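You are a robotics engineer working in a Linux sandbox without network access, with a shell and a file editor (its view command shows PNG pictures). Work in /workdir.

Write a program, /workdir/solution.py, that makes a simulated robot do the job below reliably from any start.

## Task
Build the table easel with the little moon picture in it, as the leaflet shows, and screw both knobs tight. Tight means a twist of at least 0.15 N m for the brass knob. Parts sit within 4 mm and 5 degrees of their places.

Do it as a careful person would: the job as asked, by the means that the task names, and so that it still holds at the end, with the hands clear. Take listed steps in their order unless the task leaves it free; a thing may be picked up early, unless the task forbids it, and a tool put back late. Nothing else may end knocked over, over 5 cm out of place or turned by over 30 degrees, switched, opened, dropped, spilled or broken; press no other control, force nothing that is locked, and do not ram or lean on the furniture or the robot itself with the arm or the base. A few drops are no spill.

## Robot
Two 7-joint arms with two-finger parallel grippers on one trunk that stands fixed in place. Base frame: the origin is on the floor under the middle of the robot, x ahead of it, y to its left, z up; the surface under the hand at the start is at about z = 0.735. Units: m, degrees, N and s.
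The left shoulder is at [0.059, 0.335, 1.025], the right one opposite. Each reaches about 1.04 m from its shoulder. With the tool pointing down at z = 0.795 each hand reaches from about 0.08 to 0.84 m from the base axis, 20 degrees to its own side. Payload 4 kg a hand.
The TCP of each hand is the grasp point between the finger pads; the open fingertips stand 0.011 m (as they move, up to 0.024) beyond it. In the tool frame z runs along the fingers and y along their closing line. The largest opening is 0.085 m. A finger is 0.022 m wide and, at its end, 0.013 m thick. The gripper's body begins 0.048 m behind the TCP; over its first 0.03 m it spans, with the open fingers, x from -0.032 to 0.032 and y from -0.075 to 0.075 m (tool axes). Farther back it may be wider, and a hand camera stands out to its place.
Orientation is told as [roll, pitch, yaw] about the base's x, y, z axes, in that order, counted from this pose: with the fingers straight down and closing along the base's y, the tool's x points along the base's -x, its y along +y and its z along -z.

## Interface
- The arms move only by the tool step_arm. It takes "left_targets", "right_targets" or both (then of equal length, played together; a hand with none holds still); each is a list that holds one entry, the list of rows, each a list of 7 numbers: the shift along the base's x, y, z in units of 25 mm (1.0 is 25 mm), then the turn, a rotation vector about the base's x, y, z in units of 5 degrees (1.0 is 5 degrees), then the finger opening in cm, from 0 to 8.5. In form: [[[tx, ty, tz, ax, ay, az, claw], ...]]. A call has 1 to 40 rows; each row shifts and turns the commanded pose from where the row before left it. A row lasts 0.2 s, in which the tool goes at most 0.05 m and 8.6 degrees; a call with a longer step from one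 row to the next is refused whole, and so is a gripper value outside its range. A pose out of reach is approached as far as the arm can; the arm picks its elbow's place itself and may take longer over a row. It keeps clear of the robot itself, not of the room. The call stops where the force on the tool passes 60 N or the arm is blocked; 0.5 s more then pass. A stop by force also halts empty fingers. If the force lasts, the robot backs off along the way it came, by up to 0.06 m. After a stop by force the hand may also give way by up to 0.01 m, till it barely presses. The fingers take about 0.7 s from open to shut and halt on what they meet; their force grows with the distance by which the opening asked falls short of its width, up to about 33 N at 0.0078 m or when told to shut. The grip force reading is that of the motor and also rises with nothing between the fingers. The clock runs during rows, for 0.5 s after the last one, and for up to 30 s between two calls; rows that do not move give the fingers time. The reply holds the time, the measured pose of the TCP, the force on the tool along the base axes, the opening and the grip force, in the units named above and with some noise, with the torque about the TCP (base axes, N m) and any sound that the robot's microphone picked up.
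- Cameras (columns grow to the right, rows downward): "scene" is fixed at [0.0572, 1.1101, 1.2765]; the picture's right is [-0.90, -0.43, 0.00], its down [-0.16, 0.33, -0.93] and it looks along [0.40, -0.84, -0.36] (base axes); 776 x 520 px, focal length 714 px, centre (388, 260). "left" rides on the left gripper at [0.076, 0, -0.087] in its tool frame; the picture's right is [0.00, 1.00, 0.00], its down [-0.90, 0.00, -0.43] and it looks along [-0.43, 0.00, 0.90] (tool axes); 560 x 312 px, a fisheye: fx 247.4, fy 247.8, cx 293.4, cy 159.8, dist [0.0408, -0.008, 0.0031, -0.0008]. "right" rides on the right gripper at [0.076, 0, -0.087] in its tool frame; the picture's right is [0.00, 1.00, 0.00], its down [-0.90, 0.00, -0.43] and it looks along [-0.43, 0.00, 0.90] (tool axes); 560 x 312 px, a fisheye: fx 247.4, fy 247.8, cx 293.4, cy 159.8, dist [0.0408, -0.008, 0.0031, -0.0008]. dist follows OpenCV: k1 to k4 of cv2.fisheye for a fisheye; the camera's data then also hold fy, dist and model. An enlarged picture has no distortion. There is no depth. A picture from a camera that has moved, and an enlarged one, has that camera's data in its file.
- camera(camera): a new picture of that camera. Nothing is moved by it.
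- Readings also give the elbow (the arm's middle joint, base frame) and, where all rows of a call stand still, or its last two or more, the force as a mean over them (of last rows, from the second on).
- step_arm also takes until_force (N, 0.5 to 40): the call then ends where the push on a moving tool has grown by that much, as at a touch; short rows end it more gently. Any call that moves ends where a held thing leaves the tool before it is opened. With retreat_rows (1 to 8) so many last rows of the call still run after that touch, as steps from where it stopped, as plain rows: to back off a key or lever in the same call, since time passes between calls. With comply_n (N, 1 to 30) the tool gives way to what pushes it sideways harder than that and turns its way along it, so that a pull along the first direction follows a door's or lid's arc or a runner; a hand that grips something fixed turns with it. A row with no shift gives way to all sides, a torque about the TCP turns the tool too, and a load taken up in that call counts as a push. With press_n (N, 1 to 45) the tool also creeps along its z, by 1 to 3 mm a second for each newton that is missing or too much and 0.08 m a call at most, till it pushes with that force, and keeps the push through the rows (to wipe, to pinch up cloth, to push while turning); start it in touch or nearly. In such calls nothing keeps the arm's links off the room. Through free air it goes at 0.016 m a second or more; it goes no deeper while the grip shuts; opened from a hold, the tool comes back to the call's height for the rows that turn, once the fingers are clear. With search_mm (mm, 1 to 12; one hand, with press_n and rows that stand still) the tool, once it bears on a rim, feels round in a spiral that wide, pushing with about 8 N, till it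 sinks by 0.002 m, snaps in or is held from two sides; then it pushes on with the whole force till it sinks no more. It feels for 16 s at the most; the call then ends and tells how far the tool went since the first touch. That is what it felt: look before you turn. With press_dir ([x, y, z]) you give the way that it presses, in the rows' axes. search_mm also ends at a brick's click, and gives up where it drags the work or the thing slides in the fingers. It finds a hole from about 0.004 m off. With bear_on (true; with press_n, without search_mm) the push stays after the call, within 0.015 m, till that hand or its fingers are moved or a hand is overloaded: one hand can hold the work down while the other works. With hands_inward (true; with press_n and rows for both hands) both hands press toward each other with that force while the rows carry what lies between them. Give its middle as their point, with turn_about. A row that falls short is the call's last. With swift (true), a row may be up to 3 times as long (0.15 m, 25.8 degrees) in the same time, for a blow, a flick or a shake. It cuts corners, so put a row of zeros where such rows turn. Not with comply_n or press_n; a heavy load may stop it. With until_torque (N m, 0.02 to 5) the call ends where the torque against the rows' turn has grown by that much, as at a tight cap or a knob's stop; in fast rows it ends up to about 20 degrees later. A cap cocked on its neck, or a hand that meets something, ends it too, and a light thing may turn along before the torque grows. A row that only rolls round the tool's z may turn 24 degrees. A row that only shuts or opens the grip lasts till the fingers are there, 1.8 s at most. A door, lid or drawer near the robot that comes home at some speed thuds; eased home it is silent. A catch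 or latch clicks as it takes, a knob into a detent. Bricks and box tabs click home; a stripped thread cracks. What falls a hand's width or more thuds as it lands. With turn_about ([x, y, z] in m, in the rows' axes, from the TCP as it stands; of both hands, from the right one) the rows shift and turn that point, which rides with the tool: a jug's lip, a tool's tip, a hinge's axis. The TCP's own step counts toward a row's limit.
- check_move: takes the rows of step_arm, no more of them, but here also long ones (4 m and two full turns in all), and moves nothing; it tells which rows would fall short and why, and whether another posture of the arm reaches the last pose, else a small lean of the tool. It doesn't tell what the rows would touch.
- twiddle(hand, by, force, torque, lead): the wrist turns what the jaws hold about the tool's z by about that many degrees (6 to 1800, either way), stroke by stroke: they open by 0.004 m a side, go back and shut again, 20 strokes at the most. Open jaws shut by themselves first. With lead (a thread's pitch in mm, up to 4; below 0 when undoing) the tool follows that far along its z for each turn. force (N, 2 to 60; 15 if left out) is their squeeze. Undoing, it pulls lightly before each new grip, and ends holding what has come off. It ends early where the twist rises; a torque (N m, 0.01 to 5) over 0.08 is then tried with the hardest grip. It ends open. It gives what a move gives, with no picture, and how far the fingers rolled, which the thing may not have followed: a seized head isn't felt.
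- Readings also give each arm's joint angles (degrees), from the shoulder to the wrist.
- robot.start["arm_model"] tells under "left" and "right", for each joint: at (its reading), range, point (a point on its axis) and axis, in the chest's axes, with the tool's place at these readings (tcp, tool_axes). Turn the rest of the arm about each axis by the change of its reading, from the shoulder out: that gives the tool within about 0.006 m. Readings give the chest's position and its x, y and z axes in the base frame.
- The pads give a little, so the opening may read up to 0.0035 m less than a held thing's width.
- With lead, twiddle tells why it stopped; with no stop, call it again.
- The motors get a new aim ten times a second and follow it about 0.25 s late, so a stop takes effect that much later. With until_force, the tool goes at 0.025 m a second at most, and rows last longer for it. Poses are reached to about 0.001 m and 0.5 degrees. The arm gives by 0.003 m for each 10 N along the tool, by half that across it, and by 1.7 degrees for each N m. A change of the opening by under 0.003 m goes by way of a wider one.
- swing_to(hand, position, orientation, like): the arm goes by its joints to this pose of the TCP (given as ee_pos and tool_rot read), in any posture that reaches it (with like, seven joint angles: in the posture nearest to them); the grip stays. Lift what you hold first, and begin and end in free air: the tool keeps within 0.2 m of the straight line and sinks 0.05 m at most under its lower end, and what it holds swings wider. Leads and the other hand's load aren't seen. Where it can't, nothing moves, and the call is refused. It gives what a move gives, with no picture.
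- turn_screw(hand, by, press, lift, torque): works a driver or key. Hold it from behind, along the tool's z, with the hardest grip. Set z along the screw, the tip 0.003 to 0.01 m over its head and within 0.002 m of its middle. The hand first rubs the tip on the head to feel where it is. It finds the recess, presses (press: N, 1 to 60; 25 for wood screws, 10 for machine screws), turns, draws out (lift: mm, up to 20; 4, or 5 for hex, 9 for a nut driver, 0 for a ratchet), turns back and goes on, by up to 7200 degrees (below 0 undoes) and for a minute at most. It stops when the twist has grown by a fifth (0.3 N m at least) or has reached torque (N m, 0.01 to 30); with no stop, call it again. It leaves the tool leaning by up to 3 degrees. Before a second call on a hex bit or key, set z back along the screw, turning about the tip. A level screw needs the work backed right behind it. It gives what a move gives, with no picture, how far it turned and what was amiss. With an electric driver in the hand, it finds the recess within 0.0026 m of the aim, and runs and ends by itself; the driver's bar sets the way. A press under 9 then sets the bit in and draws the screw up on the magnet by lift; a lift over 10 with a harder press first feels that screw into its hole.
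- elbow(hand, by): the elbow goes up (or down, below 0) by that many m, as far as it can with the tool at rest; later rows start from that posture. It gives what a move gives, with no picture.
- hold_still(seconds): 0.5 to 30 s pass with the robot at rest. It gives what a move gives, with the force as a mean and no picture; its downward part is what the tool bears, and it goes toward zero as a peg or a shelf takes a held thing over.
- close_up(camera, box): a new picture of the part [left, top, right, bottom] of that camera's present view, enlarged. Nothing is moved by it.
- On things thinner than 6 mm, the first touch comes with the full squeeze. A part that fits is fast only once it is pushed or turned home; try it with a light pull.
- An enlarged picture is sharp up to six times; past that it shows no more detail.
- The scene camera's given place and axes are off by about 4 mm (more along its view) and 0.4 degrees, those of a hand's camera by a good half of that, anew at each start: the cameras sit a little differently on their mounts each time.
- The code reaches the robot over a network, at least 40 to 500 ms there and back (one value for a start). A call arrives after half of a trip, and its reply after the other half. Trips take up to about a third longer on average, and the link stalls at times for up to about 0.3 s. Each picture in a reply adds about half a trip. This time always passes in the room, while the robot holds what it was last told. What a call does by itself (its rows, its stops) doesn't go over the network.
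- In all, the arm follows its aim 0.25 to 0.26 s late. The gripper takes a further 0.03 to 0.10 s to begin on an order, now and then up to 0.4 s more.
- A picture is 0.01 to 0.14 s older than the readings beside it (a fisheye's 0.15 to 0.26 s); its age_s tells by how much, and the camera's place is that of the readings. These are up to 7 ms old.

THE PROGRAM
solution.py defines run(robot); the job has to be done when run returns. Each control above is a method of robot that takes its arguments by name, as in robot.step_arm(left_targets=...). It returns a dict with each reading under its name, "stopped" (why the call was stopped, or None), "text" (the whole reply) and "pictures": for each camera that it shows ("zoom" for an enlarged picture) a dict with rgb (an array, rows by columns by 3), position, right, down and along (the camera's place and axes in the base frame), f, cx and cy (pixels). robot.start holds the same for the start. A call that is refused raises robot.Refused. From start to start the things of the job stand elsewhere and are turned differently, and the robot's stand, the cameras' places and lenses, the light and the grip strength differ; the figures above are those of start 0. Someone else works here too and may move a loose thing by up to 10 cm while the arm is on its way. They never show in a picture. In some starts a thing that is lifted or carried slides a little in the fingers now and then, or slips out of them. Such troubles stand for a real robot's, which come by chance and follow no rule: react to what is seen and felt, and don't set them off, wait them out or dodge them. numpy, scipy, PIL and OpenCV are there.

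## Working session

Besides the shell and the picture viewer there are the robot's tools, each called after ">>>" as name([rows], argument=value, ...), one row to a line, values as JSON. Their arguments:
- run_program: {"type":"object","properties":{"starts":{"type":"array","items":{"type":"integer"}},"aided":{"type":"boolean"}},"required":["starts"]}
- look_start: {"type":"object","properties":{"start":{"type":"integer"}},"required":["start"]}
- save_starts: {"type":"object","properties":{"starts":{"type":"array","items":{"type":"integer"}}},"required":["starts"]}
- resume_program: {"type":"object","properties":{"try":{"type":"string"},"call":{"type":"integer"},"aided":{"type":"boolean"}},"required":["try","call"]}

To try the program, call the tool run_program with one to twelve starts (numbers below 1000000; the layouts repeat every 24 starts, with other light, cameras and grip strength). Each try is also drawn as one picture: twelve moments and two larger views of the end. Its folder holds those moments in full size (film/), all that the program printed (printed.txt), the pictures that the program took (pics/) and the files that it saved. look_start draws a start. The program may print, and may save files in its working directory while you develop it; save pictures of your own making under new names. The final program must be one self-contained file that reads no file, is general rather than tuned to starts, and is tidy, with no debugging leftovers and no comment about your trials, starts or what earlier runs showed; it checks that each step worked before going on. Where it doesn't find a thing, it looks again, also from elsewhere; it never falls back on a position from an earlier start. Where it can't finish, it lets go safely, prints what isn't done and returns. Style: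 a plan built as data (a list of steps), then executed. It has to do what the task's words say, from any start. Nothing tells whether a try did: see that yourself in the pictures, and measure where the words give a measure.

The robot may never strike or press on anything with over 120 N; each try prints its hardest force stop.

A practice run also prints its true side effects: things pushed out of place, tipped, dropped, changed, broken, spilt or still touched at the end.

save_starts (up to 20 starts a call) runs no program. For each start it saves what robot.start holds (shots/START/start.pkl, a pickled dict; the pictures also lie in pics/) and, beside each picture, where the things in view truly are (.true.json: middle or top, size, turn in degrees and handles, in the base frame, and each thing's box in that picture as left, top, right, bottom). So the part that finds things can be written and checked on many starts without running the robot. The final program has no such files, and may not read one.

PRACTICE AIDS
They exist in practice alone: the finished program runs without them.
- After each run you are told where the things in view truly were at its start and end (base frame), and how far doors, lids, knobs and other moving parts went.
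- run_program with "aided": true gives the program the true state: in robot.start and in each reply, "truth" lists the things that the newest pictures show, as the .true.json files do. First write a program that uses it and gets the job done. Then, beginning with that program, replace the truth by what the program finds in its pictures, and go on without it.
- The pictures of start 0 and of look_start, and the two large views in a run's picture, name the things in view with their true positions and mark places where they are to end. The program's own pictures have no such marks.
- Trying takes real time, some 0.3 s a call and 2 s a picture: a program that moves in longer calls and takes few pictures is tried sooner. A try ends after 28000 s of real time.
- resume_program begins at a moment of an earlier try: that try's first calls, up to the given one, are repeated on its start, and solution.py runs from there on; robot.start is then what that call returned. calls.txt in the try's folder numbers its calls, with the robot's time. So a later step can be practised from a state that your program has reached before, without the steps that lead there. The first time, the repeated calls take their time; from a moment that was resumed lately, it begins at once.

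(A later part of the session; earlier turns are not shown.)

```bash
cd /workdir; cp -r src /tmp/src_v1b; git init -q . 2>/dev/null; python3 - <<'EOF'
import re
old=open('src/60_steps.py').read()
open('src/60_finding.py','w').write('''# ---------------------------------------------------------------- finding the parts

KIT = (BASE, PICTURE, LEDGE, BAR, MAST, MAST, KNOB, KNOB)
MORE_SPOTS = ((0.25, 0.1), (0.25, 0.35), (0.05, 0.15), (0.1, -0.15), (0.1, -0.42), (0.3, 0.22), (0.12, 0.5))


def look_down(work, x, y, lean=0):
    """A wide picture of the table around a point, which is given from the table's front edge."""
    arm = work.arm_at(y)
    work.go(arm, arm.within_reach(viewpoint(np.array([work.edge + x, y, TABLE_Z]), 0.43, 0, lean, 180)))
    return work.picture(arm)


def find_table(work):
    """Find the table's front edge and the leaflet that stands on it."""
    views = []
    for x, y, yaw in ((0.55, 0.22, 90), (0.5, 0.25, 180)):
        for arm in work.arms:
            work.go(arm, viewpoint(np.array([x, y * arm.side, TABLE_Z]), 0.45, 0, 0, yaw * arm.side))
        views += [work.picture(arm) for arm in work.arms]
    table = best_fit(TABLE, [on_table(x, 0, 0) for x in np.arange(0.2, 0.7, 0.015)], views, Boxes(), 3.5,
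                     spread=(20, 0.01, 0.01, 0.01, 0.01, 0.3))
    if table is None:
        raise Trouble('the edge of the table is not in sight')
    work.edge = table[0, 3]
    for arm in work.arms:
        arm.park = viewpoint(np.array([work.edge + 0.15, 0.28 * arm.side, TABLE_Z]), 0.45, -45 * arm.side, 12, 180)
        work.park(arm)
    work.views = views + [work.picture(arm) for arm in work.arms]
    guesses = [on_table(work.edge + x, y, -90) for x in (0.21, 0.235) for y in np.arange(-0.45, 0.15, 0.02)]
    leaflet = best_fit(LEAFLET, guesses, work.views, Boxes(), 3.5, spread=(20, 20, 0.05, 0.02, 0.02, 3))
    if leaflet is None:
        raise Trouble('the leaflet is not in sight')
    work.leaflet = LEAFLET.boxes.at(leaflet)
    work.room = TABLE.boxes.at(on_table(work.edge, 0, 0)) + work.leaflet.grown(0.004)


def search_table(work, shape, views, part=None, tolerance=0.6):
    """Find a thing in the views; if it is not there, look from other places too."""
    for spot in (None, *MORE_SPOTS):
        if spot:
            views.append(look_down(work, *spot, lean=10))
        pose = search(shape, views, work.screens(part), work.area, tolerance)
        if pose is not None:
            return pose
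    raise Trouble(f'the {shape.name} is not in sight')


def calibrate(work, base, views):
    """Find how each camera sits on its hand, from near views of the base."""
    for arm in work.arms:
        for yaw, lean, azimuth in ((180, 15, 0), (90, 25, -90), (250, 10, -45)):
            work.go(arm, arm.within_reach(viewpoint(base.middle, 0.24, azimuth * arm.side, lean, yaw * arm.side)))
            views = views + [work.picture(arm, [base])]
        work.park(arm)
    base.pose = fit(BASE, base.pose, views, work.leaflet, windows=(8, 6, 4, 3, 2, 1, 1), calibrate=True)
    if min(support(BASE, base.pose, [view], work.leaflet)[1] for view in views[-6:]) < ENOUGH_EDGES:
        raise Trouble('the base did not stay in its place')


def find_holder(work, views):
    """Fit the holder that the picture stands in."""
    picture = work.one(PICTURE)
    holder = Part(HOLDER, picture.pose @ inverse(PICTURE.rest))
    work.parts = [part for part in work.parts if part.shape is not HOLDER] + [holder]
    work.refit(holder, views, (3, 3, 0.05, 0.02, 0.02, 1), windows=FINE)
    picture.put(picture.pose, holder)


def find_parts(work):
    """Find every part of the kit, and note where other things stand."""
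    views, work.views, work.parts = work.views, [], []
    for x, ys in ((0.16, (0.62, 0.42, 0.08)), (0.12, (-0.08, -0.42))):
        views += [look_down(work, x, y) for y in ys]
        work.park(work.arm_at(ys[0]))
    for shape in KIT:
        work.parts.append(Part(shape, search_table(work, shape, views, tolerance=3.5 if shape is BASE else 0.6)))
        if shape is BASE:
            calibrate(work, work.one(BASE), views)
        if shape is PICTURE:
            find_holder(work, views)
    work.room += clutter(views, work.solids() + work.leaflet, ((work.edge + 0.005, work.edge + 0.435), (-0.8, 0.9)))


def has_moved(work, part, views):
    """Whether the views show the place of a loose part, but not the part."""
    screens, core = work.screens(part), apply(part.pose, part.shape.core)
    in_sight = max(view.shows(core, screens).mean() for view in views) > 0.7
    return in_sight and support(part.shape, part.pose, views, screens, 2.0)[1] < ENOUGH_EDGES


def review(work):
    """Get ready for a move: find the parts that are not where they were, and park the hands, empty."""
    idle = [arm for arm in work.arms if not work.held(arm)]
    for arm in idle:
        work.park(arm)
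    views = [work.picture(arm) for arm in idle]
    for part in work.parts:
        if part.place is None and part.carrier not in work.arms and part.shape is not HOLDER and not work.mounted(part):
            part.lost = part.lost or has_moved(work, part, views)
    for part in work.parts:
        if part.lost:
            part.pose, part.lost = search_table(work, work.whole(part), views, part), False
            if part.shape is PICTURE:
                find_holder(work, views)
    for arm in work.arms:
        if work.held(arm):
            put_back(work, arm)
        work.park(arm)


''')
open('src/70_mounting.py','w').write('''# ---------------------------------------------------------------- mounting

Fitting = namedtuple('Fitting', 'shape places settling turns way entry rise')
SAG = shift(z=-SOCKET_DEPTH / 2) @ spin(X, -0.65) @ shift(z=SOCKET_DEPTH / 2)
SHOULDER = MAST_LENGTH - SOCKET_DEPTH
THREAD = 0.005
FITTINGS = (
    Fitting(MAST, [shift(x, 0, -SOCKET_DEPTH) for x in MAST_X], SAG, (0, 90, 180, 270),
            [(0, 0, 0.075), (0, 0, 0.048)], SOCKET_DEPTH, 0.04),
    Fitting(LEDGE, [shift(y=0.0008)], np.eye(4), [0], [(0, 0, 0.175), (0, 0, 0.157)], SHOULDER, 0.04),
    Fitting(PICTURE, [SAG @ shift(0, -0.015, PLATE)], shift(y=0.0005), [0],
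            [(0, -0.03, 0.04), (0, -0.005, 0.02)], 0.006, 0.045),
    Fitting(BAR, [SAG @ shift(z=SHOULDER - 0.006)], shift(y=0.0008), [0],
            [(0, 0, 0.06), (0, 0, 0.038)], STUD_LENGTH, 0.04),
    Fitting(KNOB, [SAG @ shift(x, 0, SHOULDER + PLATE) for x in MAST_X], shift(z=THREAD), ALL_ROUND,
            [(0, 0, 0.045), (0, 0, 0.022)], STUD_LENGTH - PLATE, 0.04),
)
NUDGED = (2, 2, 0.05, 0.02, 0.02, 1.5)
IN_HAND = (3, 1, 3, 0.6, 4, 0.6)
SLIPS = [shift(x * MM, 0, z * MM) @ spin(Y, turn) for x, z, turn in (
    (0, 0, 0), (8, 0, 0), (-8, 0, 0), (0, 7, 0), (0, 0, 8), (0, 0, -8))]


def targets(fitting, base_pose, place):
    return [base_pose @ SEAT @ place @ spin(Z, turn) for turn in fitting.turns]


def workable(work, spare):
    """Whether, with the base where it is, each part can be brought to its place with so much reach to spare."""
    base_pose = work.one(BASE).pose
    built = BASE.boxes.at(base_pose)

    def can_put(arm, fitting, place):
        standing = work.room + built + (work.one(PICTURE).boxes() if fitting.shape in (MAST, LEDGE) else Boxes())
        puts = ((grip, placing(target, grip, fitting.way)) for grip in MOUNTING_GRIPS[fitting.shape]
                for target in targets(fitting, base_pose, place))
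        return any(min(map(arm.slack, poses)) > spare and room_to_open(arm, grip, poses, standing)
                   for grip, poses in puts)

    for fitting in FITTINGS:
        spots = [part.middle for part in work.all(fitting.shape)]
        arms = [arm for arm in work.arms if all(arm.slack(frame(spot) @ DOWN) > 0.02 for spot in spots)]
        arms = arms or [work.arm_at(np.mean(spots, axis=0)[1])]
        for place in far_first(fitting.places, base_pose, arms[0]):
            if not any(can_put(arm, fitting, place) for arm in arms):
                return False
            built += fitting.shape.boxes.at(base_pose @ SEAT @ place)
    return True


def far_first(places, base_pose, arm):
    return sorted(places, key=lambda place: -distance(base_pose @ place, frame(arm.shoulder)))


def choose_mounting(work, fitting, part):
    """A move that takes a loose part to a free place on the easel, or None."""
    base, taken = work.one(BASE), [other.place for other in work.all(fitting.shape)]
    places = [place for place in fitting.places if not any(place is other for other in taken)]
    ways_to_hold = holds(work, part, MOUNTING_GRIPS[part.shape], fitting.rise * Z)
    return first(choose_move(work, part, ways_to_hold, targets(fitting, base.pose, place), fitting.way, place)
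                 for place in far_first(places, base.pose, work.arm_at(part.middle[1])))


def choose_staging(work, fitting, part):
    """A move that sets a part, or the holder with it, where it can be mounted from; or None."""
    def suits():
        handy = work.arm_at(part.middle[1]).slack(frame(part.middle + 0.08 * Z) @ DOWN) > 0.015
        return handy and choose_mounting(work, fitting, part)

    return choose_shift(work, part.carrier or part, suits)


def see_easel(work, views, spread):
    base = work.one(BASE)
    if not work.refit(base, views, spread, windows=COARSE if spread is ON_TABLE else COARSE[2:]):
        base.lost = True
        raise Trouble('the easel is no longer where it was')


def sits(work, part, in_base, views):
    """Whether the views show a part at this pose on the easel."""
    base = work.one(BASE)
    work.refit(base, views, (4, 4, 0.05, 0.02, 0.02, 3), windows=COARSE[1:])
    target, tilt = base.pose @ in_base, 0.02 if part.shape is KNOB else 2
    pose = best_fit(part.shape, [target, part.pose], views, work.screens(part), 1.0,
                    spread=(2, 2, 3, tilt, tilt, tilt), pivot=target @ frame(part.shape.middle), windows=COARSE[2:])
    return (pose is not None and angle_between(pose, target) < 4
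            and distance(pose @ frame(part.shape.middle), target @ frame(part.shape.middle)) < 3.5 * MM)


class Insertion:
    """A held part on its way into its place, with the other hand's camera watching."""

    def __init__(self, work, fitting, move):
        self.work, self.fitting, self.move = work, fitting, move
        self.arm, self.part, self.watcher, self.base = move.arm, move.part, work.other(move.arm), work.one(BASE)
        self.in_base = inverse(self.base.pose) @ move.target
        self.settled = SEAT @ fitting.settling @ inverse(SEAT) @ self.in_base

    def tool_at(self, *offset):
        """The tool's pose that holds the part at an offset from its place."""
        return self.base.pose @ self.in_base @ shift(*offset) @ inverse(self.part.local)

    def tool_over(self, height):
        """Where the tool, turned as it is, holds the part so high over its place."""
        return shift(*(self.tool_at(0, 0, height) @ self.part.local - self.part.pose)[:3, 3]) @ self.arm.pose

    def watch(self, merit=None):
        """A picture of the part and the easel; with a merit, from a new place that is good by it."""
        subjects = [self.part, self.base]
        if merit:
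            put = self.base.pose @ self.in_base @ self.move.grip.pose
            swept = Boxes.join(hand_boxes(OPEN).at(pose) for pose in (put, put @ STAND_OFF))
            self.work.aim(self.watcher, subjects, 0.33, (35, 50, 65), merit, keep_off=swept, aside=0.12)
        return self.work.picture(self.watcher, subjects)

    def line_up(self):
        """Bring the part just over its place, measuring the easel and how the part sits in the fingers."""
        work, arm, part = self.work, self.arm, self.part
        views = [self.watch(lambda sight: 0.5 * abs(sight @ arm.pose[:3, 1])), work.picture(arm, [part])]
        views.append(self.watch(lambda sight: -1.5 * abs(sight @ views[0].pose[:3, 2])))
        see_easel(work, views, ON_TABLE)
        self.measure_grip(views)
        work.settle(arm, self.tool_at(*self.fitting.way[0]))
        work.settle(arm, self.tool_at(*self.fitting.way[1]))
        views = [work.picture(arm, [part]), self.watch()]
        views.append(self.watch(lambda sight: -1.5 * abs(sight @ views[1].pose[:3, 2])))
        see_easel(work, views, NUDGED)
        self.measure_grip(views)
        work.settle(arm, self.tool_at(*self.fitting.way[1]))

    def measure_grip(self, views):
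        if self.part.shape is KNOB:
            self.work.refit(self.part, views, (2, 0.4, 0.5, 0.02, 0.02, 0.02), self.arm.pose, windows=FINE)
        elif not self.work.refit(self.part, views, IN_HAND, self.arm.pose, SLIPS, COARSE[2:]):
            raise Trouble(f'the {self.part.shape.name} is not plain to see in the fingers')

    def push_home(self):
        """Slide the part down to its place, feeling round where it catches on a rim; True once it is there."""
        work, arm, entry = self.work, self.arm, self.fitting.entry
        down = (-self.move.target[:3, 2]).tolist()
        work.feel(arm, self.tool_over(entry + 0.003), 4)
        for _ in range(3):
            caught = (work.feel(arm, self.tool_over(max(entry - 0.006, 0.002)), 3, pace=0.001) > MM
                      or entry > 0.012 and work.feel(arm, self.tool_over(0.002), 8, pace=0.004) > MM)
            if caught:
                work.drive(arm, [arm.aim], rest=2, press_n=10, press_dir=down, search_mm=3)
            if distance(arm.pose, self.tool_over(0)) < 5 * MM:
                work.drive(arm, [arm.aim], rest=7, press_n=10, press_dir=down)
                return True
        return False

    def start_thread(self):
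        """Set the knob on its stud and give it a first turn; True if it went on."""
        work, arm, entry = self.work, self.arm, self.fitting.entry
        work.park(self.watcher)
        roll(work, arm, -STROKE - arm.joints[6], until_torque=0.3)
        work.settle(arm, self.tool_over(entry + 0.003))
        if work.feel(arm, self.tool_over(0), 3, pace=0.0007) > entry - 0.002:
            work.drive(arm, [arm.aim], rest=2, press_n=8, search_mm=3)
        if distance(arm.pose, self.tool_over(0)) > entry - MM:
            return False
        work.drive(arm, [arm.aim @ shift(z=0.8 * MM)])
        roll(work, arm, STROKE - arm.joints[6], until_torque=0.1)
        return True

    def carry_out(self):
        work, arm, part = self.work, self.arm, self.part
        work.go(arm, self.tool_at(*self.fitting.way[0]))
        for _ in range(3):
            self.line_up()
            if self.start_thread() if part.shape is KNOB else self.push_home():
                break
            work.settle(arm, self.tool_over(self.fitting.way[1][2]))
            work.settle(arm, self.tool_at(*self.fitting.way[0]))
        else:
            raise Trouble(f'the {part.shape.name} does not go in')
        release(work, arm, self.move.grip, self.base)
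        confirm(work, arm, part, self.settled, [self.watch()] if part.shape is not KNOB else [])
        part.place = self.move.place


def confirm(work, arm, part, in_base, views):
    """See that a part which the hand has just let go of sits on the easel, looking from several places."""
    base = work.one(BASE)
    for leans in (None, (45, 60), (25,)):
        if leans:
            work.aim(arm, [part, base], 0.3, leans, lambda sight: -abs(sight @ views[-1].pose[:3, 2]))
        views = views + [work.picture(arm, [part, base])]
        if sits(work, part, in_base, views):
            part.local = in_base
            return
    part.put(part.pose, None)
    part.lost = True
    raise Trouble(f'the {part.shape.name} does not sit in its place')


# ---------------------------------------------------------------- the knobs

STROKE = 145
TIGHT = 0.24


def roll(work, arm, angle, **options):
    """Turn the hand about its own axis; returns why it was stopped, if it was."""
    angles = np.linspace(0, angle, 2 + int(abs(angle) / 10))[1:]
    return work.drive(arm, [arm.aim @ spin(Z, a) for a in angles], rest=0, **options)


def regrip(work, arm, seated, wrist):
    """Let go of the knob, turn the last joint back to an angle and grip again, well above the bar."""
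    work.drive(arm, [arm.pose], rest=0)
    work.set_claw(arm, 0.036)
    if arm.droop(arm.joints) > MOST_DROOP:
        work.order(arm, 'elbow', arm.aim, hand=arm.name, by=0.4)
    if arm.joints[6] > wrist + 20:
        roll(work, arm, wrist - arm.joints[6], until_torque=0.3)
    arm.claw = 0.0
    work.drive(arm, [arm.aim @ shift(z=(inverse(arm.aim) @ seated)[2, 3] - 0.004)], rest=2)
    if arm.width < 0.02:
        raise Trouble('the knob is not between the fingers')


def tighten(work, arm, seated):
    """Turn a knob on in small steps, pressing so that the easel cannot turn along; True once it is tight."""
    for _ in range(4):
        regrip(work, arm, seated, 0)
        work.drive(arm, [arm.aim], rest=5, press_n=10)
        twists = [0.0]
        while (inverse(arm.pose) @ seated)[2, 3] > 0 and arm.joints[6] < 120:
            roll(work, arm, 8 if twists[-1] < 0.12 else 4, press_n=10)
            twists.append(-arm.torque @ arm.pose[:3, 2])
            if min(twists[-2:]) > TIGHT:
                return True
        if len(twists) > 6 and np.mean(twists[-4:]) < 0.07:
            break
    return False


def run_down(work, arm, seated):
    """Turn a knob down its thread, stroke by stroke, till it is tight."""
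    for stroke in range(1, 19):
        regrip(work, arm, seated, -STROKE)
        if roll(work, arm, STROKE - arm.joints[6], until_torque=0.1) or stroke % 9 == 0:
            if tighten(work, arm, seated):
                return
    raise Trouble('the knob does not come tight')


''')
open('src/80_plan.py','w').write('''# ---------------------------------------------------------------- the steps

def next_move(work, subject, choose):
    """The move that `choose` finds; if there is none, one that clears the way for it."""
    move = choose() or choose_clearing(work, subject, choose)
    if not move:
        raise Trouble(f'there is no way to move the {subject.shape.name}')
    return move


def place_base(work):
    """Turn and shift the base to where the arms can build on it."""
    review(work)
    base = work.one(BASE)
    yaw = heading(base.pose[:3, 0])
    turns = [wrap(90 - yaw), 0, wrap(-90 - yaw)]
    carry(work, next_move(work, base, lambda: choose_shift(work, base, lambda: workable(work, 0.015), turns)))


def mount(work, fitting):
    """Put one loose part of a kind in its place, or make a move that prepares for it."""
    def loose():
        return sorted((part for part in work.all(fitting.shape) if part.place is None), key=lambda part: part.middle[0])

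    def choose():
        return first(way(work, fitting, part) for way in (choose_mounting, choose_staging) for part in loose())

    review(work)
    move = next_move(work, loose()[0], choose)
    if move.place is None:
        return carry(work, move)
    pick_up(work, move)
    Insertion(work, fitting, move).carry_out()


def screw_tight(work):
    """Take hold of a knob that sits loosely on its stud, and screw it tight."""
    review(work)
    base, knob = work.one(BASE), next(part for part in work.all(KNOB) if part.place is not None and not part.tight)
    ways_to_hold = holds(work, knob, MOUNTING_GRIPS[KNOB], 0 * Z)
    if not ways_to_hold:
        raise Trouble('the knob is out of reach')
    _, arm, grip, _ = min(ways_to_hold, key=lambda way: way[0])
    work.aim(arm, [knob, base], 0.3, (30, 45), like=knob.pose @ grip.pose)
    views = [work.picture(arm, [base])]
    see_easel(work, views, ON_TABLE)
    work.go(arm, knob.pose @ grip.pose @ STAND_OFF)
    views.append(work.picture(arm, [base]))
    see_easel(work, views, NUDGED)
    in_base = knob.local @ shift(z=-THREAD)
    work.set_claw(arm, 0.045)
    try:
        work.settle(arm, knob.pose @ grip.pose @ shift(z=-0.03))
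        if work.feel(arm, knob.pose @ grip.pose, 6) > 3 * MM:
            raise Trouble('the fingers do not get round the knob')
        run_down(work, arm, base.pose @ in_base @ grip.pose)
    finally:
        open_and_leave(work, arm, 0.045)
    confirm(work, arm, knob, in_base, [])
    knob.tight = True


def return_holder(work):
    review(work)
    holder = work.one(HOLDER)
    sites = [shift(-nearer) @ work.holder_home for nearer in (0, 0.012, 0.024)]
    carry(work, next_move(work, holder, lambda: first(choose_carry(work, holder, site) for site in sites)))


def clear_hands(work):
    """Put down whatever is held and park both hands."""
    for arm in work.arms:
        if work.held(arm):
            put_back(work, arm)
        if arm.park is not None:
            work.park(arm)


# ---------------------------------------------------------------- the plan

def in_place(shape, count):
    return lambda work: sum(part.place is not None for part in work.all(shape)) >= count


def knobs_tight(count):
    return lambda work: sum(part.tight for part in work.parts) >= count


def base_is_set(work):
    return any(work.mounted(base) or work.one(PICTURE) and workable(work, 0.008) for base in work.all(BASE))


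def holder_is_home(work):
    home = work.holder_home
    return home is None or all(holder.carrier is None and distance(holder.pose, home) < 0.035
                               and angle_between(holder.pose, home) < 18 for holder in work.all(HOLDER))


Step = namedtuple('Step', 'words action arguments done')
MASTS, LEDGES, PICTURES, BARS, KNOBS = FITTINGS
MOST_TRIES = 8
PLAN = [
    Step('find the table', find_table, (), lambda work: len(work.leaflet.poses) > 0),
    Step('find the parts', find_parts, (), lambda work: len(work.parts) > len(KIT)),
    Step('set the base within reach', place_base, (), base_is_set),
    Step('put in the first mast', mount, (MASTS,), in_place(MAST, 1)),
    Step('put in the second mast', mount, (MASTS,), in_place(MAST, 2)),
    Step('slide the ledge down the masts', mount, (LEDGES,), in_place(LEDGE, 1)),
    Step('stand the picture on the ledge', mount, (PICTURES,), in_place(PICTURE, 1)),
    Step('put the top bar on the studs', mount, (BARS,), in_place(BAR, 1)),
    Step('put the first knob on its stud', mount, (KNOBS,), in_place(KNOB, 1)),
    Step('screw the first knob tight', screw_tight, (), knobs_tight(1)),
    Step('put the second knob on its stud', mount, (KNOBS,), in_place(KNOB, 2)),
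    Step('screw the second knob tight', screw_tight, (), knobs_tight(2)),
    Step('put the picture holder back', return_holder, (), holder_is_home),
]


def attempt(work, action, *arguments):
    try:
        action(work, *arguments)
    except Trouble as trouble:
        print(f'  {trouble}')


def run(robot):
    """Work at the first step of the plan that is not done, till all are or one has been tried too often."""
    work, tries = Workplace(robot), Counter()
    while (step := first(step for step in PLAN if not step.done(work))) and tries[step.words] < MOST_TRIES:
        print(step.words)
        tries[step.words] += 1
        attempt(work, step.action, *step.arguments)
    attempt(work, clear_hands)
    if step:
        print('not done:', '; '.join(later.words for later in PLAN[PLAN.index(step):]
                                     if later is step or not later.done(work)))
''')
import os; os.remove('src/60_steps.py')
def sub(f,a,b):
    s=open(f).read(); assert s.count(a)==1,(f,a,s.count(a)); open(f,'w').write(s.replace(a,b))
sub('src/10_geometry.py','from collections import namedtuple','from collections import Counter, namedtuple')
sub('src/40_workplace.py','self.shape, self.place, self.origin, self.lost = shape, None, None, False','self.shape, self.place, self.origin, self.lost, self.tight = shape, None, None, False, False')
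sub('src/40_workplace.py','self.parts, self.views, self.flaws, self.gripped, self.holder_home = [], [], [], {}, None','self.parts, self.views, self.gripped, self.holder_home = [], [], {}, None')
sub('src/50_handling.py','''def release(work, arm, grip, carrier=None):
    """Ease off, open the fingers and draw the hand back."""
    opening = room_to_open(arm, grip, [arm.pose], work.obstacles(arm)) or min(OPEN, grip.width + 0.008)
    work.let_go(arm, carrier)
    work.drive(arm, [arm.pose], rest=0)
    work.set_claw(arm, opening)
    work.drive(arm, glide(arm.aim, arm.aim @ STAND_OFF, step=0.015))
''','''def open_and_leave(work, arm, opening):
    """Ease off, open the fingers and draw the hand back."""
    work.drive(arm, [arm.pose], rest=0)
    work.set_claw(arm, opening)
    work.drive(arm, glide(arm.aim, arm.aim @ STAND_OFF, step=0.015))


def release(work, arm, grip, carrier=None):
    opening = room_to_open(arm, grip, [arm.pose], work.obstacles(arm)) or min(OPEN, grip.width + 0.008)
    work.let_go(arm, carrier)
    open_and_leave(work, arm, opening)
''')
sub('src/50_handling.py','''def carry(work, move):''','''def put_back(work, arm):
    """Return the held part to where it was taken from."""
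    site, carrier, grip = work.held(arm).origin
    set_down(work, arm, grip, site, 0.04 if carrier else LIFT, carrier)


def carry(work, move):''')
s=open('src/50_handling.py').read().rstrip('\n')+'\n\n\n'; open('src/50_handling.py','w').write(s)
s=open('src/40_workplace.py').read().rstrip('\n')+'\n\n\n'; open('src/40_workplace.py','w').write(s)
EOF
rm -rf .git; ./build.sh; tail -c 300 src/30_arms.py | cat -A | tail -4
```

```text
            rows.append([float(v) for v in (*move, *turn, self.claw * 100)])$
        return rows$
$
$
```

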